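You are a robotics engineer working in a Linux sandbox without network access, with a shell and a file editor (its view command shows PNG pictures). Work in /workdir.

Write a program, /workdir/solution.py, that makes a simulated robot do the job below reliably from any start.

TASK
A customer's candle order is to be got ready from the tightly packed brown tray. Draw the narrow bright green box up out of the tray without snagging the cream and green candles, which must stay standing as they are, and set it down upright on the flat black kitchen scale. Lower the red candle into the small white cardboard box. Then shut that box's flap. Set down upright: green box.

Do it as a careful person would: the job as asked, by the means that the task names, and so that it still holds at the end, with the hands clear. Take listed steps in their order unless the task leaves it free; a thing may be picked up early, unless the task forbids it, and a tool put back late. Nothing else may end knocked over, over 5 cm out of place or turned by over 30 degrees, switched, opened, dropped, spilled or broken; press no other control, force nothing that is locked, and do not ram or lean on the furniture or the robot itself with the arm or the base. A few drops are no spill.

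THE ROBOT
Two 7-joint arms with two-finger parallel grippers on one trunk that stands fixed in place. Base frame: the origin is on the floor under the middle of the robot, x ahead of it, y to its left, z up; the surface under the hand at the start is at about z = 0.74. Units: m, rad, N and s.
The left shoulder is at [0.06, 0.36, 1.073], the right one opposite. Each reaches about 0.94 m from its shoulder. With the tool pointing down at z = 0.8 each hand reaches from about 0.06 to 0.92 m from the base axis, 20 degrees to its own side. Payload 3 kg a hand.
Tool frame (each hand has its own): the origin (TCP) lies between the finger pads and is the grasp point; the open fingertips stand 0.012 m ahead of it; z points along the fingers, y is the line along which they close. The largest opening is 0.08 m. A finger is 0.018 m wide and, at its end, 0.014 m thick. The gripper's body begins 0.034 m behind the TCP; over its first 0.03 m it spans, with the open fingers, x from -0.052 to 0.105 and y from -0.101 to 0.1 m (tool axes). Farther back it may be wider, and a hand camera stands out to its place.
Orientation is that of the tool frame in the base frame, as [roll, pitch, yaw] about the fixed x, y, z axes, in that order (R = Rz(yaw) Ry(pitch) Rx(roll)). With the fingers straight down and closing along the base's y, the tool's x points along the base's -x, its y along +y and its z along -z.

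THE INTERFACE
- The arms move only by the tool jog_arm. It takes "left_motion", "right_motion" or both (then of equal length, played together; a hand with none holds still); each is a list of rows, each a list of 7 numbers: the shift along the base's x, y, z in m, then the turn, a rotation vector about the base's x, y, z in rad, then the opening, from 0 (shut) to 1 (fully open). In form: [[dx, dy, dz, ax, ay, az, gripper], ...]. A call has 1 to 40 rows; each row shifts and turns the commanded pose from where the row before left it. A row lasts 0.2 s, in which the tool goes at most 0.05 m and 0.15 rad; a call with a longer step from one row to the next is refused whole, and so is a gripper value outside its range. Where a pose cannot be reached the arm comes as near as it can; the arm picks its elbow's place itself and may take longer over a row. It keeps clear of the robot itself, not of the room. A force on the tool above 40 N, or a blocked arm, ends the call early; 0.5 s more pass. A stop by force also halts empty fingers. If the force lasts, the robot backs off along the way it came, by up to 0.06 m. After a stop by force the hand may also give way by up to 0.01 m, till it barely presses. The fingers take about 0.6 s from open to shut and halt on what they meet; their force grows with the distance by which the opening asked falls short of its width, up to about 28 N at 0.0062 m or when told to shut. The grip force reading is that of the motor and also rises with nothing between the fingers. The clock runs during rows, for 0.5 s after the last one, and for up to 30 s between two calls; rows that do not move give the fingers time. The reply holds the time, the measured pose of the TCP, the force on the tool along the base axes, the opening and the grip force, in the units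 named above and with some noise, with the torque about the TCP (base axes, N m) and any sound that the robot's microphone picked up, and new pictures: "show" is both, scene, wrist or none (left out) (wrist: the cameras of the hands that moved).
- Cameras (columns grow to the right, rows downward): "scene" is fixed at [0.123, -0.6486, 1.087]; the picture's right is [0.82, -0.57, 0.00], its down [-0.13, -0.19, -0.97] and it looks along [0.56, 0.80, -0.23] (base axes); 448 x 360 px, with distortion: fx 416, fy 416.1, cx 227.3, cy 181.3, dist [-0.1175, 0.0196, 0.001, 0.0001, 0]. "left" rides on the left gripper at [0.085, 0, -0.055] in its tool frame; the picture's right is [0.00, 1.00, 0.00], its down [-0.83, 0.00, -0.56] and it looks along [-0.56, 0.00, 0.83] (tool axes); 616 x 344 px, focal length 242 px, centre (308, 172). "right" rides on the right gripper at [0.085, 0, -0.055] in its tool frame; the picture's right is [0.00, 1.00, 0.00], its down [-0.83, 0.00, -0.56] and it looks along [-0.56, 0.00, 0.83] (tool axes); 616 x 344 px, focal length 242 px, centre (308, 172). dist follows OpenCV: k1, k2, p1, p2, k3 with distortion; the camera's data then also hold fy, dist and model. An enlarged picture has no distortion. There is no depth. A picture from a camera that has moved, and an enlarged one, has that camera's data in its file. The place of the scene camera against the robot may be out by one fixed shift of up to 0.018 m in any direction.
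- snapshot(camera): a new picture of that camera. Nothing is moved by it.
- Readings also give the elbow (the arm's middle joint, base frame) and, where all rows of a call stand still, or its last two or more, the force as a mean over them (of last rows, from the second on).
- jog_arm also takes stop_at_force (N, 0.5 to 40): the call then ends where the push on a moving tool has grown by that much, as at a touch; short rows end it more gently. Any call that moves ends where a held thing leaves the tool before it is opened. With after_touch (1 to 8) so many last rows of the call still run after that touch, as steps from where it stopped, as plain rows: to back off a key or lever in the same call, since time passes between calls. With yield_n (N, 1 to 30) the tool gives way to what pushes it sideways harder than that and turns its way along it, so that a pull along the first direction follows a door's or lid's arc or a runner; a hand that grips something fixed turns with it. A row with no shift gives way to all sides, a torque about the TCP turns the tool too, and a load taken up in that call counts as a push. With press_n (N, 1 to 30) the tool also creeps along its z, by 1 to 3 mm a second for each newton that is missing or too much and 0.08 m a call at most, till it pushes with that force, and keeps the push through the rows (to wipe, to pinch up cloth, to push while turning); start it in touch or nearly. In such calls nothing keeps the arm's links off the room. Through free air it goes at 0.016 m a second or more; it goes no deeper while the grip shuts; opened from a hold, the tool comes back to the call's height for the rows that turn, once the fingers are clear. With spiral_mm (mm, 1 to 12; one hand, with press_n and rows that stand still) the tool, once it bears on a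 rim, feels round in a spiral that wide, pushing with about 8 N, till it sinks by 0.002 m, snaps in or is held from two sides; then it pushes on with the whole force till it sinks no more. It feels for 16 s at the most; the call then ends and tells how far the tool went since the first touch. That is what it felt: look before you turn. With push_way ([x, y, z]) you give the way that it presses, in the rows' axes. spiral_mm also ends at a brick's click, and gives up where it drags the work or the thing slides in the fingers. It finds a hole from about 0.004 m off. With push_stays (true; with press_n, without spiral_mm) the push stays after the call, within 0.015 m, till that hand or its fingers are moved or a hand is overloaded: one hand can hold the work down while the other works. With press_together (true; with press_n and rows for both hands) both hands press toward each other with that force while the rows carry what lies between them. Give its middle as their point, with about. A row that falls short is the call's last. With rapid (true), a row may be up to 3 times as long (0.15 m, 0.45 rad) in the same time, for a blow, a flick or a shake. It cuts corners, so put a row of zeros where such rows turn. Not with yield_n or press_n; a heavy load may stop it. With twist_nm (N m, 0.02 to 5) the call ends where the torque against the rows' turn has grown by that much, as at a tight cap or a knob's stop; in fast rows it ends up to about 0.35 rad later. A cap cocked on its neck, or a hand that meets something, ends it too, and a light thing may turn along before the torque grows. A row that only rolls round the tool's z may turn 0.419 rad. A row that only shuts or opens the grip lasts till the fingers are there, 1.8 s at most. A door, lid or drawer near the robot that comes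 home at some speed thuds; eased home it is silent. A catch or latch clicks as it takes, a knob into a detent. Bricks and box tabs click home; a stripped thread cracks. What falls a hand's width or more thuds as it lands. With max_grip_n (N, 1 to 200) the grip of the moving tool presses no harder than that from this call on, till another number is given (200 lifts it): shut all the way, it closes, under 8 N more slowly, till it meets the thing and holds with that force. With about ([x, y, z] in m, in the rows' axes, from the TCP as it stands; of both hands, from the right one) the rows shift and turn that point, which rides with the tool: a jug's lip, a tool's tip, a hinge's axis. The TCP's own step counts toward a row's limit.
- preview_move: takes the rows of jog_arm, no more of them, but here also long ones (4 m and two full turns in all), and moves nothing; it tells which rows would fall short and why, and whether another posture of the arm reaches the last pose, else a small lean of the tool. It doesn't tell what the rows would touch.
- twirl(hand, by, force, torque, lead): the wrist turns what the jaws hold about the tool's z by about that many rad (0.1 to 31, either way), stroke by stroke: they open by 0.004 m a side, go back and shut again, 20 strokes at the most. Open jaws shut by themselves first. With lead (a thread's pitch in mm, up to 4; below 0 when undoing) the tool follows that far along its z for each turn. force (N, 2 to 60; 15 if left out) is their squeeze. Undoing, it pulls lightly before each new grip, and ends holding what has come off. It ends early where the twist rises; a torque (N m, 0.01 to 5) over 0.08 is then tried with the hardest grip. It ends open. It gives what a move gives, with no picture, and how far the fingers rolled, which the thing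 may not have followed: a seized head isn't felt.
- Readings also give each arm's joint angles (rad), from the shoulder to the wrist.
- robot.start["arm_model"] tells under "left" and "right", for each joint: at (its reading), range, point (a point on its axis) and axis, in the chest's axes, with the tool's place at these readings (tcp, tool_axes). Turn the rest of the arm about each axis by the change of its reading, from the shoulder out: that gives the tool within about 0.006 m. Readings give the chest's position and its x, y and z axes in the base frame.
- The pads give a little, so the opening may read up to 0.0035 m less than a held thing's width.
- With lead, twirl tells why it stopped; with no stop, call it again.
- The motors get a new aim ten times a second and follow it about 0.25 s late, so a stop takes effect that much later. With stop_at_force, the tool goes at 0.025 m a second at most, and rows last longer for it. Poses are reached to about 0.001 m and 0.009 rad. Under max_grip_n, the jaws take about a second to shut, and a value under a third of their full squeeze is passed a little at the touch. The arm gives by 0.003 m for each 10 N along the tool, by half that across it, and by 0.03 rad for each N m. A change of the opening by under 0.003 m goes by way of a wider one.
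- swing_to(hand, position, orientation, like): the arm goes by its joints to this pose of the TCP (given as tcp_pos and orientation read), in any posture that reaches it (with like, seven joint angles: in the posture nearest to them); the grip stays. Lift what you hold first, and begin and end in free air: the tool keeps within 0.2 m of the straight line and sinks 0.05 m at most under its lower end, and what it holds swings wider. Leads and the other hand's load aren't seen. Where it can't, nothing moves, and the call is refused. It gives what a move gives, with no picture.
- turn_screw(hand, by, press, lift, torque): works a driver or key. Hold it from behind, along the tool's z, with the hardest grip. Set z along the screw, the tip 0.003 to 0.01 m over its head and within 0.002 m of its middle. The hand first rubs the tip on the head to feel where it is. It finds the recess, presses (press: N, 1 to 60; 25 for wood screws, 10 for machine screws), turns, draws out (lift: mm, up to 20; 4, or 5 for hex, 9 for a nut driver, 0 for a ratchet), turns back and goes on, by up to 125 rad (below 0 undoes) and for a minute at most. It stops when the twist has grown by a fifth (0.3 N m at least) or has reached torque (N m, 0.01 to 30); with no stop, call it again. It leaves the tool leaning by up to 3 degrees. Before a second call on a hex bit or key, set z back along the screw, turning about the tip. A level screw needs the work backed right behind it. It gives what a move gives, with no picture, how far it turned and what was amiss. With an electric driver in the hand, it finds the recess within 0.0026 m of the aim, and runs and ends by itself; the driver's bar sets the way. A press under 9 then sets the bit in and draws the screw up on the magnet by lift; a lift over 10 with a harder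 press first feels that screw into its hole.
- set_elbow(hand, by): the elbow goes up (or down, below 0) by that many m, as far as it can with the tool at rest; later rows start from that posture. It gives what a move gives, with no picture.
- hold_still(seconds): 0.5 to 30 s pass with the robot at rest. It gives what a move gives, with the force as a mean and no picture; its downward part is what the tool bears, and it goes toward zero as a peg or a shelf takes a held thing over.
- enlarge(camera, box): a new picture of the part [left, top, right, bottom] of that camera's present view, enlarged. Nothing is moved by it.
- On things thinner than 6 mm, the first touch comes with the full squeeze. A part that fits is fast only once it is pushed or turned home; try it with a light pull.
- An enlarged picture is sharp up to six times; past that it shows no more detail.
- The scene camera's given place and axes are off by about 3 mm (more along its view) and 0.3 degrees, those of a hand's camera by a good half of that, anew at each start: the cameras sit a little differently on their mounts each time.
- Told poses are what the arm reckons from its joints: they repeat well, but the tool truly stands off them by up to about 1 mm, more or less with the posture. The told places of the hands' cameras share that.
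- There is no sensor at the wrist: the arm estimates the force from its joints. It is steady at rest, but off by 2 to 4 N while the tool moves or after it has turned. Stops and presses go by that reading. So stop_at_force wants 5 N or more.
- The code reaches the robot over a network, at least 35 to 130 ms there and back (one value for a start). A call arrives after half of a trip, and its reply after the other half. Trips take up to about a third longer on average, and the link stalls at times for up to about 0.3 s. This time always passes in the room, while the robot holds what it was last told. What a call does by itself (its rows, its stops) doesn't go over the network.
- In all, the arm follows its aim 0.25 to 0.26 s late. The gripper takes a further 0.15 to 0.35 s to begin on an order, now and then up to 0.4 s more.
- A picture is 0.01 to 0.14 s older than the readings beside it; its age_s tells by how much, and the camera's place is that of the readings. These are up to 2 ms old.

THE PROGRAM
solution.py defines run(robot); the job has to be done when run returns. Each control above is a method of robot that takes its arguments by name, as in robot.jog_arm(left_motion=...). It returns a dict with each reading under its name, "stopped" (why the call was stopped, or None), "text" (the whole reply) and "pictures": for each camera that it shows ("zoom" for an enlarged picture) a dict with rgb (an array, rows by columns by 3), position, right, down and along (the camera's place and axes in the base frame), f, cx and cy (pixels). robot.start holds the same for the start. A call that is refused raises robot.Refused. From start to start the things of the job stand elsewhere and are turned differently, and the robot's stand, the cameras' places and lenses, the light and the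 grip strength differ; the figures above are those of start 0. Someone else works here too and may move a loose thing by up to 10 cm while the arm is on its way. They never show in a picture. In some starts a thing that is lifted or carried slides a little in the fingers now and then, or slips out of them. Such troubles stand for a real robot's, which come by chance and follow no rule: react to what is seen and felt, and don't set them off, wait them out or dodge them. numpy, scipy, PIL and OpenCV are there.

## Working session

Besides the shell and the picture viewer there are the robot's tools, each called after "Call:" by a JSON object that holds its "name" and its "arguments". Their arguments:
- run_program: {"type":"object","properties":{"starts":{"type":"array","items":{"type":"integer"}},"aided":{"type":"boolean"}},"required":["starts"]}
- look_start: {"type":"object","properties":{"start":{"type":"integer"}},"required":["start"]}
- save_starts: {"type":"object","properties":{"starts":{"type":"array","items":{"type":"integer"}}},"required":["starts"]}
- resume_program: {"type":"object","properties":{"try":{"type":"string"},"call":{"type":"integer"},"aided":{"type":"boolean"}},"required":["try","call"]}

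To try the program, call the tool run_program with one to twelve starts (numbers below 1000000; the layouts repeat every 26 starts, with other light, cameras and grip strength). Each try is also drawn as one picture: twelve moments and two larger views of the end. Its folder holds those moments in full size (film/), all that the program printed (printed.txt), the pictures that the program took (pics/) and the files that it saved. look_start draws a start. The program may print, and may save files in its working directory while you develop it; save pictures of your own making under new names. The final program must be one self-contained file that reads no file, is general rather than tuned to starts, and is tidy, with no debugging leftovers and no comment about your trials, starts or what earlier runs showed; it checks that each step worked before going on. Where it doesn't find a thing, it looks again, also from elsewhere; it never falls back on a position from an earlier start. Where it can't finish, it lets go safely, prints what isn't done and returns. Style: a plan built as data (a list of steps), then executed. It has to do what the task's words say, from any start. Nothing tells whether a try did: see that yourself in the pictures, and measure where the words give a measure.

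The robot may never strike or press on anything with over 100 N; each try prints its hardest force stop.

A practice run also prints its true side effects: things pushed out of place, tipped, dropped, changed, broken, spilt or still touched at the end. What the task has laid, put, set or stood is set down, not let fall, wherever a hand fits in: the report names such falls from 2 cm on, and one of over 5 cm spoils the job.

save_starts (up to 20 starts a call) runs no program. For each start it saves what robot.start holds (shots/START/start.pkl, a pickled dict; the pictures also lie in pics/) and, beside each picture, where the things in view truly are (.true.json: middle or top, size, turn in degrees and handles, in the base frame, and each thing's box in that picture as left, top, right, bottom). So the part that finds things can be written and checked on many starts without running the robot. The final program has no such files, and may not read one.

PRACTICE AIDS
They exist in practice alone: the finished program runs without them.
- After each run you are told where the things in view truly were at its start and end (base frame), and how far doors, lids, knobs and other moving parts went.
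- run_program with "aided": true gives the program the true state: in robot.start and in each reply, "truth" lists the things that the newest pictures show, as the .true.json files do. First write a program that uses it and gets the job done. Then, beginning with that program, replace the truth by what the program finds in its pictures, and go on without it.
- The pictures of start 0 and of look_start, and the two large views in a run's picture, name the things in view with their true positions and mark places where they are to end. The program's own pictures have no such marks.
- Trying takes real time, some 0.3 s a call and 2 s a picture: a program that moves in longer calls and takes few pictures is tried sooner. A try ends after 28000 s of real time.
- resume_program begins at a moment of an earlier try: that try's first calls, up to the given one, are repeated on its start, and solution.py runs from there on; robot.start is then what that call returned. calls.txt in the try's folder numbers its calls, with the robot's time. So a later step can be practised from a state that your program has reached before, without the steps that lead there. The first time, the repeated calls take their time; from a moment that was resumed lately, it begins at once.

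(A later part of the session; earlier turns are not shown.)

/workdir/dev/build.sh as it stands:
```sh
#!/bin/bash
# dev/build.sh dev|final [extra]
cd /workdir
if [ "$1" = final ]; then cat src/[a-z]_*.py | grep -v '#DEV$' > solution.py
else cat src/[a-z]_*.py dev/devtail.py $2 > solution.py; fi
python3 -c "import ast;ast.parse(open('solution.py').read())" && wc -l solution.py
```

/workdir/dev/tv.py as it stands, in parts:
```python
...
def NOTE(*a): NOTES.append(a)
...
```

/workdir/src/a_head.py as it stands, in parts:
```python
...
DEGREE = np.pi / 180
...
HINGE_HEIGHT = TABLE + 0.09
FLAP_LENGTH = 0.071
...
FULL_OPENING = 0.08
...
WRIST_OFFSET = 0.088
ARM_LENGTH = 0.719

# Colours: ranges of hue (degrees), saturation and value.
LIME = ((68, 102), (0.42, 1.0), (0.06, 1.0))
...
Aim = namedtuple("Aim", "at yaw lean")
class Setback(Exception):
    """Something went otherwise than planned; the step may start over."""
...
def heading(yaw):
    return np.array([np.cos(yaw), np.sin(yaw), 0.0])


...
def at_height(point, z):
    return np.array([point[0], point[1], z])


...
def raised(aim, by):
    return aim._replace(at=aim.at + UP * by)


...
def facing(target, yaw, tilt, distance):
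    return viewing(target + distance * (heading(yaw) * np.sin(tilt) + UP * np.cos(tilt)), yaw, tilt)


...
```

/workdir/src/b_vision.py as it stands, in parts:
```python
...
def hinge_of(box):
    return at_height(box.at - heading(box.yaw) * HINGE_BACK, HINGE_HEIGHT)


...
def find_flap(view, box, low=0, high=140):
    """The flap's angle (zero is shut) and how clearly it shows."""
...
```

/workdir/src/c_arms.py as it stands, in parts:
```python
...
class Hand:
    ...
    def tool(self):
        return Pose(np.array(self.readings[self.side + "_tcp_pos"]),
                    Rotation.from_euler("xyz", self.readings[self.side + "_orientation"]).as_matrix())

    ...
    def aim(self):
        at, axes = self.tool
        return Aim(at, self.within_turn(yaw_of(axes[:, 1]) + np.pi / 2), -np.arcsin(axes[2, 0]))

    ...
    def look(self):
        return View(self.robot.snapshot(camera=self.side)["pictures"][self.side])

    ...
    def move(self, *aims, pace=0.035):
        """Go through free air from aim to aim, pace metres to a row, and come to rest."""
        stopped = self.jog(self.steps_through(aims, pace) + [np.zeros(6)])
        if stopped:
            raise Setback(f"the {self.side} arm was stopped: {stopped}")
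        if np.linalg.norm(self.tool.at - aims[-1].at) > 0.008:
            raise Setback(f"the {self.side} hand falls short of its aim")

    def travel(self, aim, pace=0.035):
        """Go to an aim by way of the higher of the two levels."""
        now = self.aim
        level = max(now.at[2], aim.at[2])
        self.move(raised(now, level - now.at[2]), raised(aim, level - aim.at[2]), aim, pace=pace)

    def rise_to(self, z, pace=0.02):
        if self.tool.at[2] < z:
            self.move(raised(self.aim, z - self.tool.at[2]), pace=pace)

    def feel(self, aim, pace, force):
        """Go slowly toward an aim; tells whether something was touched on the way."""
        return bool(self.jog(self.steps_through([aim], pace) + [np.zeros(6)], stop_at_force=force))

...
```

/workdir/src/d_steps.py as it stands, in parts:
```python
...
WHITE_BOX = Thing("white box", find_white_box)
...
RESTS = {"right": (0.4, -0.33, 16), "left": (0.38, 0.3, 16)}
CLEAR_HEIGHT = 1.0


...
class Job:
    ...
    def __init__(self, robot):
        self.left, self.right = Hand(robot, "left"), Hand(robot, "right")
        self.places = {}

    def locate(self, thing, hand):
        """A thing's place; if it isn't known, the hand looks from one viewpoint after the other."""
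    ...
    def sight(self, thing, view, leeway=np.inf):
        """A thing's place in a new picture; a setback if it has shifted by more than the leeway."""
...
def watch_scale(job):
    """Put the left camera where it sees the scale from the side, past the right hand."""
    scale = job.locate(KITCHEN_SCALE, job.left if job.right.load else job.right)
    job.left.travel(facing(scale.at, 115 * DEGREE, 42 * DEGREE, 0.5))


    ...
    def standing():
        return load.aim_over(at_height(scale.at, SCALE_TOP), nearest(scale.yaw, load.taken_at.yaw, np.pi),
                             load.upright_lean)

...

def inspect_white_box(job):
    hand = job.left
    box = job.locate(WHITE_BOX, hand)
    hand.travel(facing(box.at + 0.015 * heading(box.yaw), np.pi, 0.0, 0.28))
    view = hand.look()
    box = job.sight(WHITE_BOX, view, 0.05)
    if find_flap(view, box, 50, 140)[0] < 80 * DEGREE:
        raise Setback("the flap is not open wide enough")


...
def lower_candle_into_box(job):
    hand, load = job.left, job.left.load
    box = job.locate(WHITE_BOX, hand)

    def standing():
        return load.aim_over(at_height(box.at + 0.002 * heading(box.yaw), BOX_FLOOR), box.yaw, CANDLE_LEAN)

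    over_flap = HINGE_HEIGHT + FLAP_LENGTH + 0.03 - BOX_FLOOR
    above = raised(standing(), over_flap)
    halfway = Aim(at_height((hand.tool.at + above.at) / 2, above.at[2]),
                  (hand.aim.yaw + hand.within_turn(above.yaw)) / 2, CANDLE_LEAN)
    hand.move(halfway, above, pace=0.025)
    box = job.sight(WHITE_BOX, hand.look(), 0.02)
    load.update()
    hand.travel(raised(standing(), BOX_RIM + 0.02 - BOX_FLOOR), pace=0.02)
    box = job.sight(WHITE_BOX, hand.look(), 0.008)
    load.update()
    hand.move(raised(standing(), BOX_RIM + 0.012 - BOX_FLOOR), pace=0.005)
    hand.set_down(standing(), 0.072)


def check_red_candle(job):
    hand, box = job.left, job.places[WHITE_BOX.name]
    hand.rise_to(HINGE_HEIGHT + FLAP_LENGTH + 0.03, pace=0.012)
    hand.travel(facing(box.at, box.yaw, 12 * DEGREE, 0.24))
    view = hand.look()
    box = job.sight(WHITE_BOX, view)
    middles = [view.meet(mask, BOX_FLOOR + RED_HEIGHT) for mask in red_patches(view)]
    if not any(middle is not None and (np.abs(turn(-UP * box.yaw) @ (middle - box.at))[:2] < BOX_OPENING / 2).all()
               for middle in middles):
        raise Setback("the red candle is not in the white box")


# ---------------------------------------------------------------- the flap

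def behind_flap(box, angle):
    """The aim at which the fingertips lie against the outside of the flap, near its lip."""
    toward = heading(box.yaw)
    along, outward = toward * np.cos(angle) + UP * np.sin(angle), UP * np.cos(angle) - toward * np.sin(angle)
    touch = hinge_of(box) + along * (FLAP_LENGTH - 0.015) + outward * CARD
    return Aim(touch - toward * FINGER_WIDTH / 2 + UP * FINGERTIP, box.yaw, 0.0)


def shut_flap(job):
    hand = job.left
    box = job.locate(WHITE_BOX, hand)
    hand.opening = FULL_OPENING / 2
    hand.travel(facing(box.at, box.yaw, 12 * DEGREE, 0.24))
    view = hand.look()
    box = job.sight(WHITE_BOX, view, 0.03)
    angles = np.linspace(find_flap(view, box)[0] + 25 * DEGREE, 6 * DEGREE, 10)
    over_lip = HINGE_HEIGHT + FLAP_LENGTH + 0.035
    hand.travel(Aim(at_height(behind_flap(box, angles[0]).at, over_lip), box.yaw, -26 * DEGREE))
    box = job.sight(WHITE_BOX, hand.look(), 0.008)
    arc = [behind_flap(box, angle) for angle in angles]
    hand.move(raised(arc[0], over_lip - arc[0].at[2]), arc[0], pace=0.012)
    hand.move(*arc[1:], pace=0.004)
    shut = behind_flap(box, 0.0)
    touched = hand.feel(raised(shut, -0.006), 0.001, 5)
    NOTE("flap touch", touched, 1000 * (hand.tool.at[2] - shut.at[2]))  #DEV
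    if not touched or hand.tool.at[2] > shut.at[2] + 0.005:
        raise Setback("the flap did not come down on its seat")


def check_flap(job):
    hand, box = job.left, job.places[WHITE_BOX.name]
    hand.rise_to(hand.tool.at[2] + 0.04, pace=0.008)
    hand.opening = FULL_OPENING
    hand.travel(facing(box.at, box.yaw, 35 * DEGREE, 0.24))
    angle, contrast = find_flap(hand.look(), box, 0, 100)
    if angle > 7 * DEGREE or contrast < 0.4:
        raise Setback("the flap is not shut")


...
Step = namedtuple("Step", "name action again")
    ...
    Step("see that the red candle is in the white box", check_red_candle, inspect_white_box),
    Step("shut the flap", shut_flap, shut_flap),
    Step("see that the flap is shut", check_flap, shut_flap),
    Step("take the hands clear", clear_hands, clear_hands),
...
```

View /workdir/view/m.png

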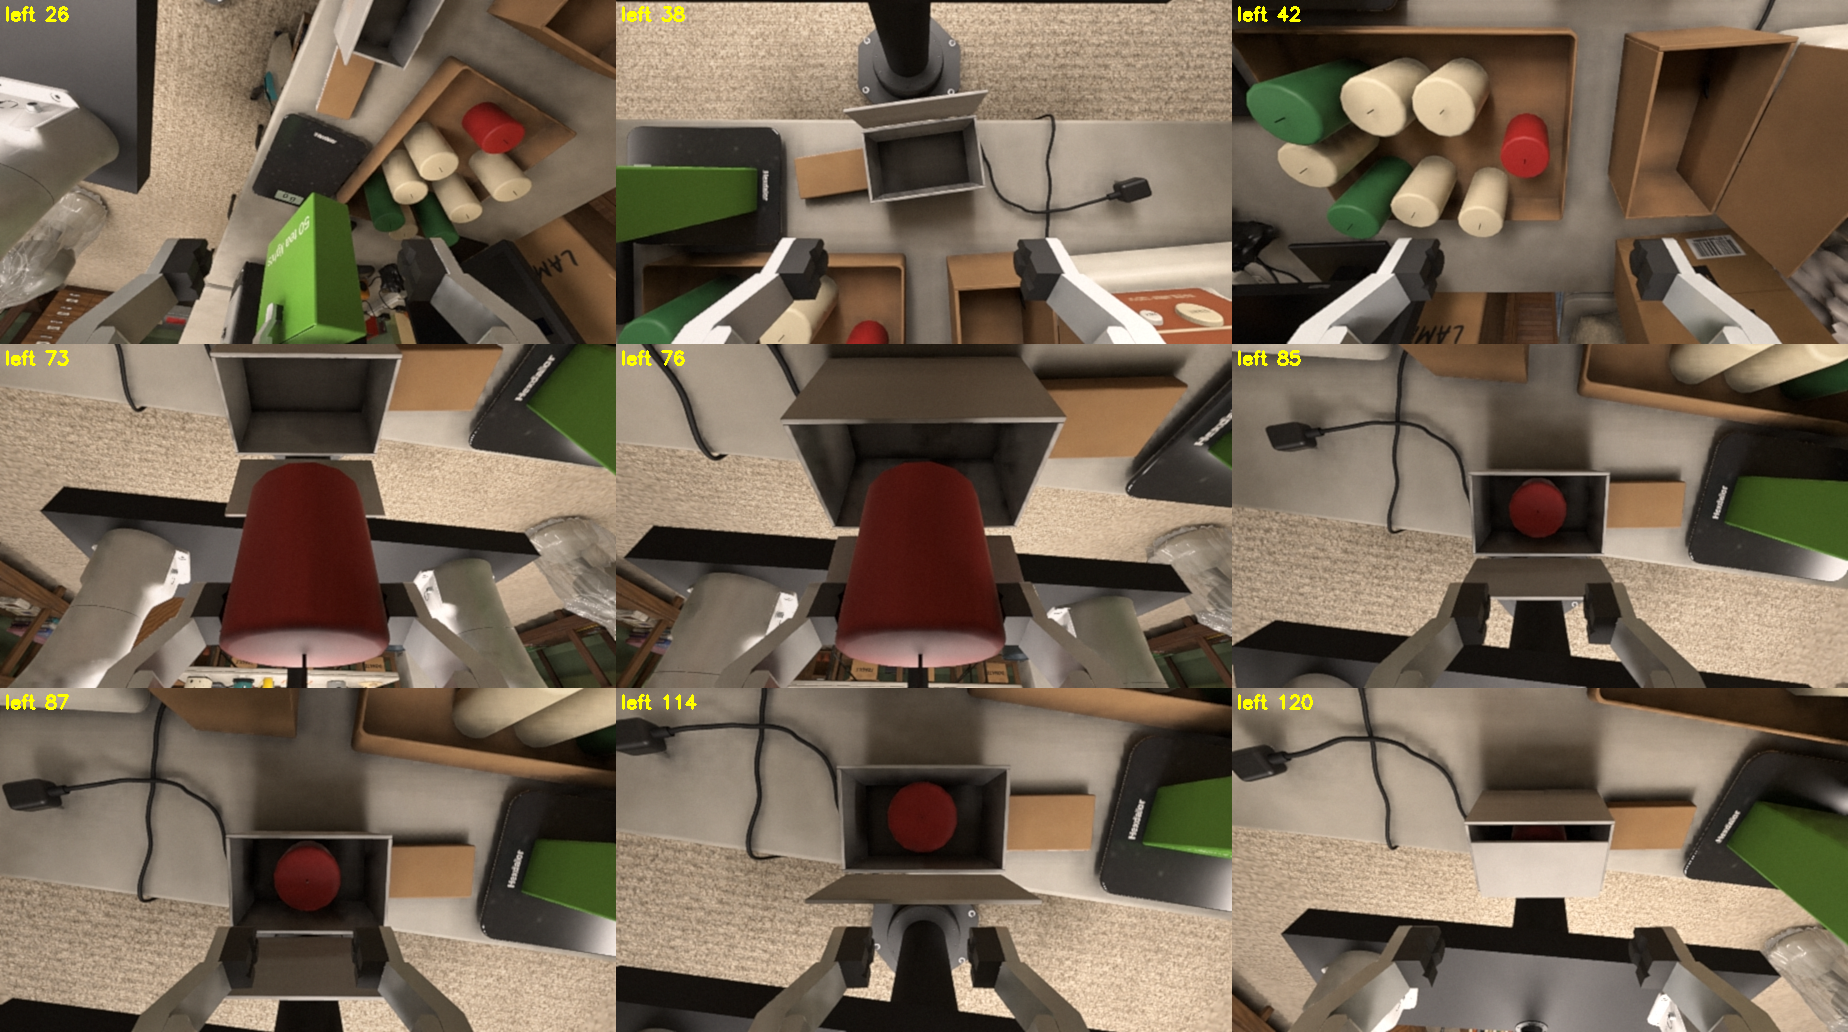

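```bash
cd /workdir && grep -h heard runs/006_*/log.txt | cut -c1-200; python3 - <<'E'
s=open('src/c_arms.py').read()
old=s[s.index('    def travel('):s.index('    def rise_to(')]
new='''    def travel(self, aim, pace=0.035):
        """Go to an aim; sideways only at the higher of the two levels, or above the things."""
        now = self.aim
        level = min(max(now.at[2], aim.at[2]), CLEAR_HEIGHT)
        self.move(*(raised(end, max(level - end.at[2], 0.0)) for end in (now, aim)), aim, pace=pace)

'''
s=s.replace(old,new)
open('src/c_arms.py','w').write(s)
s=open('src/a_head.py').read()
s=s.replace("ARM_LENGTH = 0.719\n","ARM_LENGTH = 0.719\nCLEAR_HEIGHT = 1.0\n")
open('src/a_head.py','w').write(s)
s=open('src/d_steps.py').read()
s=s.replace("CLEAR_HEIGHT = 1.0\n","")
s=s.replace("42 * DEGREE, 0.5))","42 * DEGREE, 0.46))")
s=s.replace("""    above = raised(standing(), over_flap)
    halfway""","""    above = raised(standing()._replace(at=standing().at + 0.015 * heading(box.yaw)), over_flap)
    halfway""")
s=s.replace("""    hand.travel(facing(box.at, box.yaw, 12 * DEGREE, 0.24))
    view = hand.look()
    box = job.sight(WHITE_BOX, view)
""","""    hand.travel(over_hinge(box))
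    view = hand.look()
    box = job.sight(WHITE_BOX, view)
""")
s=s.replace("def inspect_white_box(job):\n    hand = job.left\n    box = job.locate(WHITE_BOX, hand)\n",'''def over_hinge(box):
    """The aim from which the camera looks into the white box and sees its flap as well."""
    return facing(hinge_of(box), box.yaw, 10 * DEGREE, 0.24)


def inspect_white_box(job):
    hand = job.left
    box = job.locate(WHITE_BOX, hand)
''')
old=s[s.index('def shut_flap('):s.index('def check_flap(')]
new='''def reach_behind_flap(job):
    hand = job.left
    hand.opening = FULL_OPENING / 2
    hand.travel(over_hinge(job.locate(WHITE_BOX, hand)))
    view = hand.look()
    box = job.sight(WHITE_BOX, view, 0.03)
    job.sweep_from = max(find_flap(view, box, 70, 140)[0], np.pi / 2) + 25 * DEGREE
    hand.travel(Aim(at_height(behind_flap(box, job.sweep_from).at, OVER_FLAP), box.yaw, -26 * DEGREE))
    job.sight(WHITE_BOX, hand.look(), 0.008)


def shut_flap(job):
    """Fold the flap over along its arc, and ease it down onto its seat."""
    hand, box = job.left, job.places[WHITE_BOX.name]
    arc = [behind_flap(box, angle) for angle in np.linspace(job.sweep_from, 6 * DEGREE, 10)]
    hand.opening = FULL_OPENING / 2
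    hand.move(raised(arc[0], OVER_FLAP - arc[0].at[2]), arc[0], pace=0.012)
    hand.move(*arc[1:], pace=0.004)
    shut = behind_flap(box, 0.0)
    touched = hand.feel(raised(shut, -0.006), 0.0004, 5)
    NOTE("flap touch", touched, 1000 * (hand.tool.at[2] - shut.at[2]))  #DEV
    if not touched or hand.tool.at[2] > shut.at[2] + 0.005:
        raise Setback("the flap did not come down on its seat")


'''
s=s.replace(old,new)
s=s.replace("# ---------------------------------------------------------------- the flap\n\n","# ---------------------------------------------------------------- the flap\n\nOVER_FLAP = HINGE_HEIGHT + FLAP_LENGTH + 0.035\n\n\n")
s=s.replace("""    Step("shut the flap", shut_flap, shut_flap),
""","""    Step("reach behind the flap", reach_behind_flap, reach_behind_flap),
    Step("shut the flap", shut_flap, reach_behind_flap),
""")
s=s.replace("        self.places = {}\n","        self.places, self.sweep_from = {}, None\n")
open('src/d_steps.py','w').write(s)
E
dev/build.sh dev
```

```text
48 jog_arm 88.5 stopped in row 7 (left hand): the force on the tool changed by as much as was asked; the commanded pose now lies on the row's line, as far along as the tool got ['heard: thud'] [('ront
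go left [0.5002 0.0656 0.8381] err [ 0.     -0.0001  0.0074] ang 0.0033 F [-1.0, -0.9, -1.0] open 0.0402 t 88.5 stopped in row 7 (left hand): the force on the tool changed by as much as was asked; the
48 jog_arm 84.8 stopped in row 7 (left hand): the force on the tool changed by as much as was asked; the commanded pose now lies on the row's line, as far along as the tool got ['heard: thud'] [('ront
go left [0.4493 0.1159 0.8378] err [-0.0002  0.0001  0.0079] ang 0.0043 F [0.6, 0.9, 0.7] open 0.0403 t 84.8 stopped in row 7 (left hand): the force on the tool changed by as much as was asked; the co
48 jog_arm 86.3 stopped in row 8 (left hand): the force on the tool changed by as much as was asked; the commanded pose now lies on the row's line, as far along as the tool got ['heard: thud'] [('ront
go left [0.4492 0.1158 0.8374] err [-0.0006 -0.0003  0.0082] ang 0.0027 F [-1.3, -0.3, 1.4] open 0.0404 t 86.3 stopped in row 8 (left hand): the force on the tool changed by as much as was asked; the 
48 jog_arm 83.8 stopped in row 7 (left hand): the force on the tool changed by as much as was asked; the commanded pose now lies on the row's line, as far along as the tool got ['heard: thud'] [('ront
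go left [0.4994 0.066  0.8371] err [ 0.0004 -0.0001  0.0088] ang 0.0023 F [0.9, -0.6, 0.2] open 0.04 t 83.8 stopped in row 7 (left hand): the force on the tool changed by as much as was asked; the com
990 solution.py
```

Call:
{"name": "run_program", "arguments": {"starts": [11,30,31,32,33,34], "aided": true}}

```text
start 11: the program ran to its end; ended at 93 s after 69 calls; force stops 0; side effects: pillar candle was dropped, not set down; picture: runs/008_start11/film.png
truly, at the start (base frame, m): box of tea lights middle [0.81, -0.04, 0.826], turned -90.0 degrees; kitchen scale middle [0.58, -0.15, 0.749], turned 0.0 degrees; red pillar candle middle [0.81, 0.085, 0.779], turned -90.0 degrees; small white box inside top [0.545, 0.165, 0.743], turned -82.0 degrees; small white box front flap middle [0.5, 0.159, 0.864], turned to 92.0 degrees (shut 0.0, open 150.0); cream pillar candle middle [0.716, 0.032, 0.789], turned -152.0 degrees; cream pillar candle middle [0.9, 0.04, 0.789], turned -134.0 degrees; computer tower power button middle [0.567, -0.666, 0.92], slid to -0.0 (shut 0.0, open 0.003); sewing machine winder spindle middle [0.74, 0.404, 1.046], turned to -0.0 degrees (shut 0.0, open 360.0); sewing machine bobbin winder middle [0.74, 0.412, 1.043], slid to 0.0 (shut 0.0, open 0.012); sewing machine hand wheel middle [0.765, 0.341, 0.98], turned to -0.0 degrees (shut 0.0, open 360.0); sewing machine reverse button middle [0.697, 0.381, 0.875], slid to -0.0 (shut 0.0, open 0.003); sewing machine start and stop button middle [0.694, 0.426, 0.875], slid to -0.0 (shut 0.0, open 0.003); small brown carton left flap middle [0.777, 0.325, 0.885], turned to 100.1 degrees (shut 0.0, open 150.0); sewing machine power switch middle [0.722, 0.345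, 0.825], slid to 0.0 (shut 0.0, open 0.014); small white box middle [0.545, 0.165, 0.782], turned -82.0 degrees
truly, at the end (base frame, m): box of tea lights middle [0.589, -0.148, 0.84], turned -92.0 degrees; kitchen scale middle [0.58, -0.15, 0.749], turned 0.0 degrees; red pillar candle middle [0.855, 0.097, 0.774], turned 3.0 degrees; small white box front flap middle [0.5, 0.159, 0.864], turned to 92.0 degrees (shut 0.0, open 150.0); cream pillar candle middle [0.714, 0.012, 0.789], turned -154.0 degrees; cream pillar candle middle [0.9, 0.04, 0.789], turned -134.0 degrees; sewing machine hand wheel middle [0.765, 0.341, 0.98], turned to -0.0 degrees (shut 0.0, open 360.0); small brown carton left flap middle [0.777, 0.325, 0.885], turned to 100.1 degrees (shut 0.0, open 150.0); small brown carton middle [0.782, 0.261, 0.79], turned -86.0 degrees; cream pillar candle middle [0.742, -0.057, 0.789], turned -90.0 degrees; cream pillar candle middle [0.878, -0.057, 0.789], turned -90.0 degrees; sewing machine winder spindle middle [0.74, 0.404, 1.046], turned to -0.0 degrees (shut 0.0, open 360.0); candle box middle [0.81, -0.03, 0.765], turned -90.0 degrees; sewing machine bobbin winder middle [0.74, 0.412, 1.043], slid to 0.0 (shut 0.0, open 0.012); green pillar candle middle [0.742, -0.124, 0.799], turned -90.0 degrees; green pillar candle middle [0.878, -0.124, 0.799], turned -90.0 degrees
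truly, parts that move: small white box front flap turns from 0 (shut) to 150 (open) degrees: 92 at the start, 92 to 92 on the way, 92 at the end; computer tower power button slides from 0 (shut) to 3 (open) mm: -0 at the start, -0 to -0 on the way, -0 at the end; sewing machine winder spindle turns from 0 (shut) to 360 (open) degrees: -0 at the start, -0 to -0 on the way, -0 at the end; sewing machine bobbin winder slides from 0 (shut) to 12 (open) mm: 0 at the start, 0 to 0 on the way, 0 at the end; sewing machine hand wheel turns from 0 (shut) to 360 (open) degrees: -0 at the start, -0 to -0 on the way, -0 at the end; sewing machine reverse button slides from 0 (shut) to 3 (open) mm: -0 at the start, -0 to -0 on the way, -0 at the end; sewing machine start and stop button slides from 0 (shut) to 3 (open) mm: -0 at the start, -0 to -0 on the way, -0 at the end; small brown carton left flap turns from 0 (shut) to 150 (open) degrees: 100.1 at the start, 100.1 to 100.1 on the way, 100.1 at the end
lower the red candle into the white box: the red candle has slipped out of the fingers
grip the red candle: the red candle has fallen over
grip the red candle: the red candle has fallen over
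grip the red candle: the red candle has fallen over
grip the red candle: the red candle has fallen over
not done: grip the red candle; lift the red candle; lower the red candle into the white box; see that the red candle is in the white box; reach behind the flap; shut the flap; see that the flap is shut; take the hands clear

start 30: the program ran to its end; ended at 127 s after 77 calls; force stops 0; side effects: none; picture: runs/008_start30/film.png
truly, at the start (base frame, m): box of tea lights middle [0.76, -0.04, 0.826], turned -90.0 degrees; kitchen scale middle [0.53, -0.15, 0.749], turned 0.0 degrees; red pillar candle middle [0.76, 0.085, 0.779], turned -90.0 degrees; small white box inside top [0.495, 0.165, 0.743], turned -82.0 degrees; small white box front flap middle [0.45, 0.159, 0.864], turned to 92.0 degrees (shut 0.0, open 150.0); cream pillar candle middle [0.692, 0.01, 0.789], turned -90.0 degrees; cream pillar candle middle [0.849, 0.106, 0.789], turned -12.0 degrees; sewing machine stitch dial middle [0.637, 0.423, 0.98], turned to 0.0 degrees (shut 0.0, open 144.0); sewing machine winder spindle middle [0.69, 0.404, 1.046], turned to -0.0 degrees (shut 0.0, open 360.0); sewing machine bobbin winder middle [0.69, 0.412, 1.043], slid to 0.0 (shut 0.0, open 0.012); sewing machine hand wheel middle [0.715, 0.341, 0.98], turned to -0.0 degrees (shut 0.0, open 360.0); sewing machine reverse button middle [0.647, 0.381, 0.875], slid to -0.0 (shut 0.0, open 0.003); sewing machine start and stop button middle [0.644, 0.426, 0.875], slid to -0.0 (shut 0.0, open 0.003); green pillar candle middle [0.692, -0.124, 0.799], turned -90.0 degrees; cream pillar candle middle [0.692, -0.057, 0.789], turned -90.0 degrees; small brown carton left flap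 middle [0.727, 0.325, 0.885], turned to 100.1 degrees (shut 0.0, open 150.0)
truly, at the end (base frame, m): box of tea lights middle [0.531, -0.149, 0.84], turned -90.0 degrees; kitchen scale middle [0.53, -0.15, 0.749], turned 0.0 degrees; red pillar candle middle [0.493, 0.165, 0.778], turned 90.0 degrees; small white box front flap middle [0.487, 0.164, 0.832], turned to -0.0 degrees (shut 0.0, open 150.0); cream pillar candle middle [0.692, 0.01, 0.789], turned -90.0 degrees; cream pillar candle middle [0.849, 0.106, 0.789], turned -12.0 degrees; sewing machine stitch dial middle [0.637, 0.423, 0.98], turned to 0.0 degrees (shut 0.0, open 144.0); sewing machine hand wheel middle [0.715, 0.341, 0.98], turned to -0.0 degrees (shut 0.0, open 360.0); sewing machine reverse button middle [0.647, 0.381, 0.875], slid to -0.0 (shut 0.0, open 0.003); sewing machine start and stop button middle [0.644, 0.426, 0.875], slid to -0.0 (shut 0.0, open 0.003); computer tower disc tray middle [0.576, -0.665, 1.064], slid to 0.0 (shut 0.0, open 0.14); small brown carton left flap middle [0.727, 0.325, 0.885], turned to 100.1 degrees (shut 0.0, open 150.0); small white box middle [0.495, 0.165, 0.782], turned -82.0 degrees; sewing machine power switch middle [0.672, 0.345, 0.825], slid to 0.0 (shut 0.0, open 0.014); keyboard space bar middle [0.603, -0.373, 0.759], slid to -0.0 (shut 0.0, open 0.003); kitchen scale tare button middle [0.585, -0.236, 0.759], slid to -0.0 (shut 0.0, open 0.002)
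truly, parts that move: small white box front flap turns from 0 (shut) to 150 (open) degrees: 92 at the start, -0 to 92 on the way, -0 at the end; sewing machine stitch dial turns from 0 (shut) to 144 (open) degrees: 0 at the start, 0 to 0 on the way, 0 at the end; sewing machine winder spindle turns from 0 (shut) to 360 (open) degrees: -0 at the start, -0 to -0 on the way, -0 at the end; sewing machine bobbin winder slides from 0 (shut) to 12 (open) mm: 0 at the start, 0 to 0 on the way, 0 at the end; sewing machine hand wheel turns from 0 (shut) to 360 (open) degrees: -0 at the start, -0 to -0 on the way, -0 at the end; sewing machine reverse button slides from 0 (shut) to 3 (open) mm: -0 at the start, -0 to -0 on the way, -0 at the end; sewing machine start and stop button slides from 0 (shut) to 3 (open) mm: -0 at the start, -0 to -0 on the way, -0 at the end; small brown carton left flap turns from 0 (shut) to 150 (open) degrees: 100.1 at the start, 100.1 to 100.1 on the way, 100.1 at the end
done: the green box stands on the scale, the red candle is in the white box, its flap is shut

start 31: the program ran to its end; ended at 125 s after 78 calls; force stops 0; side effects: none; picture: runs/008_start31/film.png
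truly, at the start (base frame, m): box of tea lights middle [0.71, -0.04, 0.826], turned -90.0 degrees; kitchen scale middle [0.48, -0.15, 0.749], turned 0.0 degrees; red pillar candle middle [0.71, 0.085, 0.779], turned -90.0 degrees; small white box inside top [0.445, 0.165, 0.743], turned -82.0 degrees; small white box front flap middle [0.4, 0.159, 0.864], turned to 92.0 degrees (shut 0.0, open 150.0); cream pillar candle middle [0.632, 0.058, 0.789], turned -77.0 degrees; cream pillar candle middle [0.798, 0.05, 0.789], turned 130.0 degrees; sewing machine stitch dial middle [0.587, 0.423, 0.98], turned to 0.0 degrees (shut 0.0, open 144.0); sewing machine winder spindle middle [0.64, 0.404, 1.046], turned to -0.0 degrees (shut 0.0, open 360.0); sewing machine bobbin winder middle [0.64, 0.412, 1.043], slid to 0.0 (shut 0.0, open 0.012); sewing machine hand wheel middle [0.665, 0.341, 0.98], turned to -0.0 degrees (shut 0.0, open 360.0); sewing machine reverse button middle [0.597, 0.381, 0.875], slid to -0.0 (shut 0.0, open 0.003); green pillar candle middle [0.642, -0.124, 0.799], turned -90.0 degrees; sewing machine start and stop button middle [0.594, 0.426, 0.875], slid to -0.0 (shut 0.0, open 0.003); cream pillar candle middle [0.642, -0.057, 0.789], turned -90.0 degrees; kitchen scale tare button middle [0.535, -0.236, 0.759], slid to -0.0 (shut 0.0, open 0.002)
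truly, at the end (base frame, m): box of tea lights middle [0.486, -0.152, 0.84], turned -90.0 degrees; kitchen scale middle [0.48, -0.15, 0.749], turned 0.0 degrees; red pillar candle middle [0.446, 0.166, 0.778], turned 116.0 degrees; small white box front flap middle [0.437, 0.164, 0.832], turned to -0.0 degrees (shut 0.0, open 150.0); cream pillar candle middle [0.632, 0.058, 0.789], turned -77.0 degrees; cream pillar candle middle [0.798, 0.05, 0.789], turned 130.0 degrees; sewing machine winder spindle middle [0.64, 0.404, 1.046], turned to -0.0 degrees (shut 0.0, open 360.0); sewing machine bobbin winder middle [0.64, 0.412, 1.043], slid to 0.0 (shut 0.0, open 0.012); sewing machine hand wheel middle [0.665, 0.341, 0.98], turned to -0.0 degrees (shut 0.0, open 360.0); small brown carton left flap middle [0.677, 0.325, 0.885], turned to 100.1 degrees (shut 0.0, open 150.0); small white box middle [0.445, 0.165, 0.782], turned -82.0 degrees; keyboard space bar middle [0.553, -0.373, 0.759], slid to -0.0 (shut 0.0, open 0.003); keyboard C key middle [0.573, -0.33, 0.759], slid to -0.0 (shut 0.0, open 0.003); keyboard X key middle [0.573, -0.311, 0.759], slid to -0.0 (shut 0.0, open 0.003); keyboard V key middle [0.574, -0.349, 0.759], slid to -0.0 (shut 0.0, open 0.003); keyboard Z key middle [0.573, -0.292, 0.759], slid to -0.0 (shut 0.0, open 0.003)
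truly, parts that move: small white box front flap turns from 0 (shut) to 150 (open) degrees: 92 at the start, -0 to 92 on the way, -0 at the end; sewing machine stitch dial turns from 0 (shut) to 144 (open) degrees: 0 at the start, 0 to 0 on the way, 0 at the end; sewing machine winder spindle turns from 0 (shut) to 360 (open) degrees: -0 at the start, -0 to -0 on the way, -0 at the end; sewing machine bobbin winder slides from 0 (shut) to 12 (open) mm: 0 at the start, 0 to 0 on the way, 0 at the end; sewing machine hand wheel turns from 0 (shut) to 360 (open) degrees: -0 at the start, -0 to -0 on the way, -0 at the end; sewing machine reverse button slides from 0 (shut) to 3 (open) mm: -0 at the start, -0 to -0 on the way, -0 at the end; sewing machine start and stop button slides from 0 (shut) to 3 (open) mm: -0 at the start, -0 to -0 on the way, -0 at the end; kitchen scale tare button slides from 0 (shut) to 2 (open) mm: -0 at the start, -0 to -0 on the way, -0 at the end
done: the green box stands on the scale, the red candle is in the white box, its flap is shut

start 32: the program ran to its end; ended at 126 s after 78 calls; force stops 0; side effects: none; picture: runs/008_start32/film.png
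truly, at the start (base frame, m): box of tea lights middle [0.71, -0.09, 0.826], turned -90.0 degrees; kitchen scale middle [0.48, -0.2, 0.749], turned 0.0 degrees; red pillar candle middle [0.71, 0.035, 0.779], turned -90.0 degrees; small white box front flap middle [0.4, 0.109, 0.864], turned to 92.0 degrees (shut 0.0, open 150.0); cream pillar candle middle [0.642, -0.04, 0.789], turned -90.0 degrees; cream pillar candle middle [0.801, 0.008, 0.789], turned -23.0 degrees; sewing machine winder spindle middle [0.64, 0.354, 1.046], turned to -0.0 degrees (shut 0.0, open 360.0); sewing machine bobbin winder middle [0.64, 0.362, 1.043], slid to 0.0 (shut 0.0, open 0.012); sewing machine stitch dial middle [0.587, 0.373, 0.98], turned to 0.0 degrees (shut 0.0, open 144.0); sewing machine hand wheel middle [0.665, 0.291, 0.98], turned to -0.0 degrees (shut 0.0, open 360.0); sewing machine reverse button middle [0.597, 0.331, 0.875], slid to -0.0 (shut 0.0, open 0.003); small brown carton left flap middle [0.677, 0.275, 0.885], turned to 100.1 degrees (shut 0.0, open 150.0); sewing machine start and stop button middle [0.594, 0.376, 0.875], slid to -0.0 (shut 0.0, open 0.003); sewing machine power switch middle [0.622, 0.295, 0.825], slid to 0.0 (shut 0.0, open 0.014); sewing machine middle [0.644, 0.496, 0.908], turned -86.0 degrees; green pillar candle middle [0.642, -0.174, 0.799], turned -90.0 degrees
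truly, at the end (base frame, m): box of tea lights middle [0.487, -0.203, 0.84], turned -91.0 degrees; kitchen scale middle [0.48, -0.2, 0.749], turned 0.0 degrees; red pillar candle middle [0.447, 0.115, 0.778], turned 90.0 degrees; small white box front flap middle [0.437, 0.114, 0.832], turned to -0.0 degrees (shut 0.0, open 150.0); cream pillar candle middle [0.642, -0.04, 0.789], turned -90.0 degrees; cream pillar candle middle [0.801, 0.008, 0.789], turned -23.0 degrees; sewing machine stitch dial middle [0.587, 0.373, 0.98], turned to 0.0 degrees (shut 0.0, open 144.0); sewing machine winder spindle middle [0.64, 0.354, 1.046], turned to -0.0 degrees (shut 0.0, open 360.0); sewing machine bobbin winder middle [0.64, 0.362, 1.043], slid to 0.0 (shut 0.0, open 0.012); sewing machine reverse button middle [0.597, 0.331, 0.875], slid to -0.0 (shut 0.0, open 0.003); sewing machine start and stop button middle [0.594, 0.376, 0.875], slid to -0.0 (shut 0.0, open 0.003); small brown carton left flap middle [0.677, 0.275, 0.885], turned to 100.1 degrees (shut 0.0, open 150.0); sewing machine middle [0.644, 0.496, 0.908], turned -86.0 degrees; sewing machine plug middle [0.483, 0.403, 0.761], turned 20.0 degrees; kitchen scale tare button middle [0.535, -0.286, 0.759], slid to -0.0 (shut 0.0, open 0.002); keyboard Z key middle [0.573, -0.342, 0.759], slid to -0.0 (shut 0.0, open 0.003)
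truly, parts that move: small white box front flap turns from 0 (shut) to 150 (open) degrees: 92 at the start, -0 to 92 on the way, -0 at the end; sewing machine winder spindle turns from 0 (shut) to 360 (open) degrees: -0 at the start, -0 to -0 on the way, -0 at the end; sewing machine bobbin winder slides from 0 (shut) to 12 (open) mm: 0 at the start, 0 to 0 on the way, 0 at the end; sewing machine stitch dial turns from 0 (shut) to 144 (open) degrees: 0 at the start, 0 to 0 on the way, 0 at the end; sewing machine hand wheel turns from 0 (shut) to 360 (open) degrees: -0 at the start, -0 to -0 on the way, -0 at the end; sewing machine reverse button slides from 0 (shut) to 3 (open) mm: -0 at the start, -0 to -0 on the way, -0 at the end; small brown carton left flap turns from 0 (shut) to 150 (open) degrees: 100.1 at the start, 100.1 to 100.1 on the way, 100.1 at the end; sewing machine start and stop button slides from 0 (shut) to 3 (open) mm: -0 at the start, -0 to -0 on the way, -0 at the end
done: the green box stands on the scale, the red candle is in the white box, its flap is shut

start 33: the program ran to its end; ended at 126 s after 78 calls; force stops 0; side effects: none; picture: runs/008_start33/film.png
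truly, at the start (base frame, m): box of tea lights middle [0.76, -0.04, 0.826], turned -90.0 degrees; kitchen scale middle [0.53, -0.15, 0.749], turned 0.0 degrees; red pillar candle middle [0.76, 0.085, 0.779], turned -90.0 degrees; small white box inside top [0.495, 0.165, 0.743], turned -82.0 degrees; small white box front flap middle [0.45, 0.159, 0.864], turned to 92.0 degrees (shut 0.0, open 150.0); cream pillar candle middle [0.846, 0.104, 0.789], turned 33.0 degrees; cream pillar candle middle [0.828, 0.01, 0.789], turned -90.0 degrees; sewing machine stitch dial middle [0.637, 0.423, 0.98], turned to 0.0 degrees (shut 0.0, open 144.0); sewing machine winder spindle middle [0.69, 0.404, 1.046], turned to -0.0 degrees (shut 0.0, open 360.0); sewing machine bobbin winder middle [0.69, 0.412, 1.043], slid to 0.0 (shut 0.0, open 0.012); sewing machine hand wheel middle [0.715, 0.341, 0.98], turned to -0.0 degrees (shut 0.0, open 360.0); sewing machine reverse button middle [0.647, 0.381, 0.875], slid to -0.0 (shut 0.0, open 0.003); sewing machine start and stop button middle [0.644, 0.426, 0.875], slid to -0.0 (shut 0.0, open 0.003); small brown carton left flap middle [0.727, 0.325, 0.885], turned to 100.1 degrees (shut 0.0, open 150.0); sewing machine power switch middle [0.672, 0.345, 0.825], slid to 0.0 (shut 0.0, open 0.014); sewing machine middle [0.694, 0.546, 0.908], turned -86.0 degrees
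truly, at the end (base frame, m): box of tea lights middle [0.534, -0.134, 0.84], turned -90.0 degrees; kitchen scale middle [0.53, -0.15, 0.749], turned 0.0 degrees; red pillar candle middle [0.495, 0.166, 0.778], turned 99.0 degrees; small white box front flap middle [0.487, 0.164, 0.832], turned to -0.0 degrees (shut 0.0, open 150.0); cream pillar candle middle [0.846, 0.104, 0.789], turned 33.0 degrees; cream pillar candle middle [0.828, 0.01, 0.789], turned -90.0 degrees; sewing machine hand wheel middle [0.715, 0.341, 0.98], turned to -0.0 degrees (shut 0.0, open 360.0); small brown carton left flap middle [0.727, 0.325, 0.885], turned to 100.1 degrees (shut 0.0, open 150.0); small white box middle [0.495, 0.165, 0.782], turned -82.0 degrees; keyboard space bar middle [0.603, -0.373, 0.759], slid to -0.0 (shut 0.0, open 0.003); kitchen scale tare button middle [0.585, -0.236, 0.759], slid to -0.0 (shut 0.0, open 0.002); sewing machine plug middle [0.533, 0.453, 0.761], turned 20.0 degrees; computer tower power button middle [0.517, -0.666, 0.92], slid to -0.0 (shut 0.0, open 0.003); keyboard C key middle [0.624, -0.33, 0.759], slid to -0.0 (shut 0.0, open 0.003); keyboard X key middle [0.623, -0.311, 0.759], slid to -0.0 (shut 0.0, open 0.003); keyboard V key middle [0.624, -0.349, 0.759], slid to -0.0 (shut 0.0, open 0.003)
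truly, parts that move: small white box front flap turns from 0 (shut) to 150 (open) degrees: 92 at the start, -0 to 92 on the way, -0 at the end; sewing machine stitch dial turns from 0 (shut) to 144 (open) degrees: 0 at the start, 0 to 0 on the way, 0 at the end; sewing machine winder spindle turns from 0 (shut) to 360 (open) degrees: -0 at the start, -0 to -0 on the way, -0 at the end; sewing machine bobbin winder slides from 0 (shut) to 12 (open) mm: 0 at the start, 0 to 0 on the way, 0 at the end; sewing machine hand wheel turns from 0 (shut) to 360 (open) degrees: -0 at the start, -0 to -0 on the way, -0 at the end; sewing machine reverse button slides from 0 (shut) to 3 (open) mm: -0 at the start, -0 to -0 on the way, -0 at the end; sewing machine start and stop button slides from 0 (shut) to 3 (open) mm: -0 at the start, -0 to -0 on the way, -0 at the end; small brown carton left flap turns from 0 (shut) to 150 (open) degrees: 100.1 at the start, 100.1 to 100.1 on the way, 100.1 at the end
done: the green box stands on the scale, the red candle is in the white box, its flap is shut

start 34: the program ran to its end; ended at 126 s after 77 calls; force stops 0; side effects: none; picture: runs/008_start34/film.png
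truly, at the start (base frame, m): box of tea lights middle [0.71, -0.04, 0.826], turned -90.0 degrees; kitchen scale middle [0.48, -0.15, 0.749], turned 0.0 degrees; red pillar candle middle [0.71, 0.085, 0.779], turned -90.0 degrees; small white box inside top [0.445, 0.165, 0.743], turned -82.0 degrees; small white box front flap middle [0.4, 0.159, 0.864], turned to 92.0 degrees (shut 0.0, open 150.0); cream pillar candle middle [0.625, 0.056, 0.789], turned 51.0 degrees; cream pillar candle middle [0.778, 0.01, 0.789], turned -90.0 degrees; sewing machine stitch dial middle [0.587, 0.423, 0.98], turned to 0.0 degrees (shut 0.0, open 144.0); sewing machine hand wheel middle [0.665, 0.341, 0.98], turned to -0.0 degrees (shut 0.0, open 360.0); sewing machine reverse button middle [0.597, 0.381, 0.875], slid to -0.0 (shut 0.0, open 0.003); sewing machine start and stop button middle [0.594, 0.426, 0.875], slid to -0.0 (shut 0.0, open 0.003); small brown carton left flap middle [0.677, 0.325, 0.885], turned to 100.1 degrees (shut 0.0, open 150.0); green pillar candle middle [0.642, -0.124, 0.799], turned -90.0 degrees; cream pillar candle middle [0.71, -0.157, 0.789], turned -90.0 degrees; sewing machine power switch middle [0.622, 0.345, 0.825], slid to 0.0 (shut 0.0, open 0.014); cream pillar candle middle [0.642, -0.057, 0.789], turned -90.0 degrees
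truly, at the end (base frame, m): box of tea lights middle [0.487, -0.149, 0.84], turned -90.0 degrees; kitchen scale middle [0.48, -0.15, 0.749], turned 0.0 degrees; red pillar candle middle [0.448, 0.164, 0.778], turned 119.0 degrees; small white box front flap middle [0.437, 0.164, 0.832], turned to -0.0 degrees (shut 0.0, open 150.0); cream pillar candle middle [0.625, 0.056, 0.789], turned 51.0 degrees; cream pillar candle middle [0.778, 0.01, 0.789], turned -90.0 degrees; sewing machine hand wheel middle [0.665, 0.341, 0.98], turned to -0.0 degrees (shut 0.0, open 360.0); sewing machine reverse button middle [0.597, 0.381, 0.875], slid to -0.0 (shut 0.0, open 0.003); sewing machine start and stop button middle [0.594, 0.426, 0.875], slid to -0.0 (shut 0.0, open 0.003); small brown carton left flap middle [0.677, 0.325, 0.885], turned to 100.1 degrees (shut 0.0, open 150.0); computer tower disc tray middle [0.526, -0.665, 1.064], slid to 0.0 (shut 0.0, open 0.14); sewing machine power switch middle [0.622, 0.345, 0.825], slid to 0.0 (shut 0.0, open 0.014); small white box middle [0.445, 0.165, 0.782], turned -82.0 degrees; keyboard space bar middle [0.553, -0.373, 0.759], slid to -0.0 (shut 0.0, open 0.003); keyboard C key middle [0.573, -0.33, 0.759], slid to -0.0 (shut 0.0, open 0.003); keyboard X key middle [0.573, -0.311, 0.759], slid to -0.0 (shut 0.0, open 0.003)
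truly, parts that move: small white box front flap turns from 0 (shut) to 150 (open) degrees: 92 at the start, -0 to 92 on the way, -0 at the end; sewing machine stitch dial turns from 0 (shut) to 144 (open) degrees: 0 at the start, 0 to 0 on the way, 0 at the end; sewing machine hand wheel turns from 0 (shut) to 360 (open) degrees: -0 at the start, -0 to -0 on the way, -0 at the end; sewing machine reverse button slides from 0 (shut) to 3 (open) mm: -0 at the start, -0 to -0 on the way, -0 at the end; sewing machine start and stop button slides from 0 (shut) to 3 (open) mm: -0 at the start, -0 to -0 on the way, -0 at the end; small brown carton left flap turns from 0 (shut) to 150 (open) degrees: 100.1 at the start, 100.1 to 100.1 on the way, 100.1 at the end; sewing machine power switch slides from 0 (shut) to 14 (open) mm: 0 at the start, 0 to 0 on the way, 0 at the end; kitchen scale tare button slides from 0 (shut) to 2 (open) mm: -0 at the start, -0 to -0 on the way, -0 at the end
done: the green box stands on the scale, the red candle is in the white box, its flap is shut
```

```bash
cd /workdir && sed -n '/STEP grip the red/,/PRINT grip the red/p' runs/008_start11/log.txt | cut -c1-210 | head -60; grep -h "heard\|flap touch" runs/008_*/log.txt | cut -c1-170; sed -n '/STEP set the green/,/STEP see that the green/p' runs/008_start33/log.txt | cut -c1-200
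```

```text
    STEP grip the red candle
38 jog_ 56.1 l [0.5955, 0.1405, 1.1103] w0.0800 F[1.9, -1.5, -2.3]   
39 snap  left   
    solid 0.955
    locate red candle (0.8122 0.0879 0.779 | -)
40 jog_ 58.2 l [0.7433, 0.1079, 1.005] w0.0800 F[-0.4, -0.6, -0.4]   
41 snap  left   
    solid 0.967
    sight red candle (0.8108 0.0861 0.779 | -)
    grasp 172.000 0.020 0.051 4
42 jog_ 60.5 l [0.8109, 0.0864, 0.912] w0.0800 F[-0.9, 0.8, -0.1]   
43 snap  left   
    solid 0.961
    sight red candle (0.8102 0.0857 0.779 | -)
44 jog_ 61.9 l [0.8107, 0.0859, 0.8516] w0.0800 F[-1.1, 1.0, -0.6]   
45 snap  left   
    solid 0.958
    sight red candle (0.8099 0.0856 0.779 | -)
46 jog_ 64.6 l [0.8109, 0.086, 0.8096] w0.0800 F[1.5, -0.4, 0.8]   
47 jog_ 66.3 l [0.811, 0.0859, 0.8097] w0.0650 F[0.5, -0.8, 0.1]   
48 jog_ 67.5 l [0.811, 0.0858, 0.802] w0.0650 F[-0.3, 0.6, -0.8]   
49 jog_ 69.5 l [0.811, 0.0856, 0.8022] w0.0588 F[-0.6, 0.2, -0.7]   
50 snap  left   
    held 0.976 [2.6, 0.6, -2.5]
    STEP lift the red candle
51 jog_ 71.1 l [0.8108, 0.086, 0.8172] w0.0588 F[1.2, -0.9, -1.5]   [('ar candle', ([0.81, 0.086, 0.794], -90.0, 0))]
52 jog_ 73.8 l [0.8102, 0.0859, 0.9339] w0.0588 F[-1.3, -1.0, -1.9]   [('ar candle', ([0.809, 0.085, 0.911], -90.0, 1))]
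53 snap  left   [('ar candle', ([0.809, 0.085, 0.91], -90.0, 1))]
    held 0.982 [2.3, 0.8, -1.9]
    STEP lower the red candle into the white box
54 jog_ 77.1 l [0.6914, 0.1258, 0.987] w0.0000 F[-1.8, 2.2, 1.4] stopped in row 13 (left hand): the held thing left the tool; the comma ['heard: thud'] [('ar candle', ([0.855, 0.097, 0.774], 3.0, 90))]
    PRINT lower the red candle into the white box: the red candle has slipped out of the fingers
55 jog_ 79.4 l [0.6916, 0.125, 0.9865] w0.0715 F[-2.5, 0.3, 1.1]   
56 jog_ 80.5 l [0.6911, 0.1251, 1.0002] w0.0715 F[-1.4, 2.6, 0.4]   
    STEP find the white box open
57 jog_ 84.3 l [0.5999, 0.1685, 1.0127] w0.0794 F[1.4, -1.0, -0.3]   
58 snap  left   
    rectangle 0.815
    sight white box (0.5459 0.1658 0.825 | 8.3)
    flap 92.000 0.767
    STEP grip the red candle
59 jog_ 85.8 l [0.5957, 0.1399, 1.1101] w0.0794 F[3.2, -2.0, 0.5]   
60 snap  left   
    solid 0.800
    solid 0.942
    locate red candle (0.8572 0.1008 0.774 | -86.9)
61 jog_ 88.2 l [0.7883, 0.1204, 0.9991] w0.0794 F[0.5, -1.2, 0.0]   
62 snap  left   
    solid 0.800
    solid 0.937
    sight red candle (0.8555 0.0989 0.774 | -87.0)
    PRINT grip the red candle: the red candle has fallen over
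    STEP grip the red candle
64 jog_ 90.4 l [0.7865, 0.1194, 1.0005] w0.0794 F[0.7, 0.0, 1.0]   
65 snap  left   
    solid 0.800
    solid 0.944
    sight red candle (0.8554 0.0989 0.774 | -86.7)
    PRINT grip the red candle: the red candle has fallen over
    STEP grip the red candle
54 jog_ 77.1 l [0.6914, 0.1258, 0.987] w0.0000 F[-1.8, 2.2, 1.4] stopped in row 13 (left hand): the held thing left the tool; the comma ['heard: thud'] [('ar candle', ([0
72 jog_ 116.1 l [0.4995, 0.1676, 0.8455] w0.0398 F[-0.5, -0.3, 1.7] stopped in row 15 (left hand): the force on the tool changed by as muc ['heard: thud'] [('ront flap', 
    flap touch True 0.500
73 jog_ 114.0 l [0.449, 0.1669, 0.8458] w0.0405 F[0.7, -0.3, 0.5] stopped in row 15 (left hand): the force on the tool changed by as muc ['heard: thud'] [('ront flap', ([
    flap touch True 0.800
73 jog_ 115.2 l [0.4487, 0.1146, 0.846] w0.0398 F[-2.3, 1.4, 0.7] stopped in row 13 (left hand): the force on the tool changed by as muc ['heard: thud'] [('ar candle', ([
    flap touch True 1.000
73 jog_ 114.6 l [0.5002, 0.1653, 0.8455] w0.0403 F[-2.4, -1.5, 0.6] stopped in row 15 (left hand): the force on the tool changed by as muc ['heard: thud'] [('ront flap', 
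    flap touch True 0.500
72 jog_ 115.5 l [0.4522, 0.1643, 0.8459] w0.0405 F[-0.7, -0.9, 0.4] stopped in row 18 (left hand): the force on the tool changed by as muc ['heard: thud'] [('ront flap', 
    flap touch True 0.900
    STEP set the green box upright on the scale
23 jog_ 29.6 l [0.4438, 0.0455, 1.0521] w0.0800 F[0.9, 0.1, -1.7]   
24 snap  left   
    rectangle 0.700
    sight scale (0.5326 -0.1484 0.753 | -93.2)
25 jog_ 32.8 r [0.5327, -0.1506, 1.0363] w0.0602 F[-0.7, 1.0, -5.4]   [('ea lights', ([0.532, -0.142, 0.982], -94.0, 8))]
26 snap  left   
    rectangle 0.665
    sight scale (0.5361 -0.1468 0.753 | -89.6)
27 snap  right   
    held 0.889 [-0.2, 1.2, -0.1]
28 jog_ 35.2 r [0.5366, -0.1488, 0.9357] w0.0602 F[-0.7, 0.2, -3.3]   [('ea lights', ([0.536, -0.14, 0.881], -90.0, 8))]
29 snap  right   
    held 0.875 [-0.6, 1.1, -0.0]
30 jog_ 38.7 r [0.5361, -0.1481, 0.9055] w0.0602 F[-0.4, 0.2, -8.3] stopped in row 14 (right hand): the force on the tool changed by as mu  [('ea lights', ([0.535, -0.139, 0.851], -90.0, 8))]
    touch 0.005
31 jog_ 40.9 r [0.5363, -0.1489, 0.9055] w0.0800 F[0.5, 1.1, -2.7]   [('ea lights', ([0.534, -0.134, 0.84], -90.0, 0))]
    STEP see that the green box stands on the scale
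```

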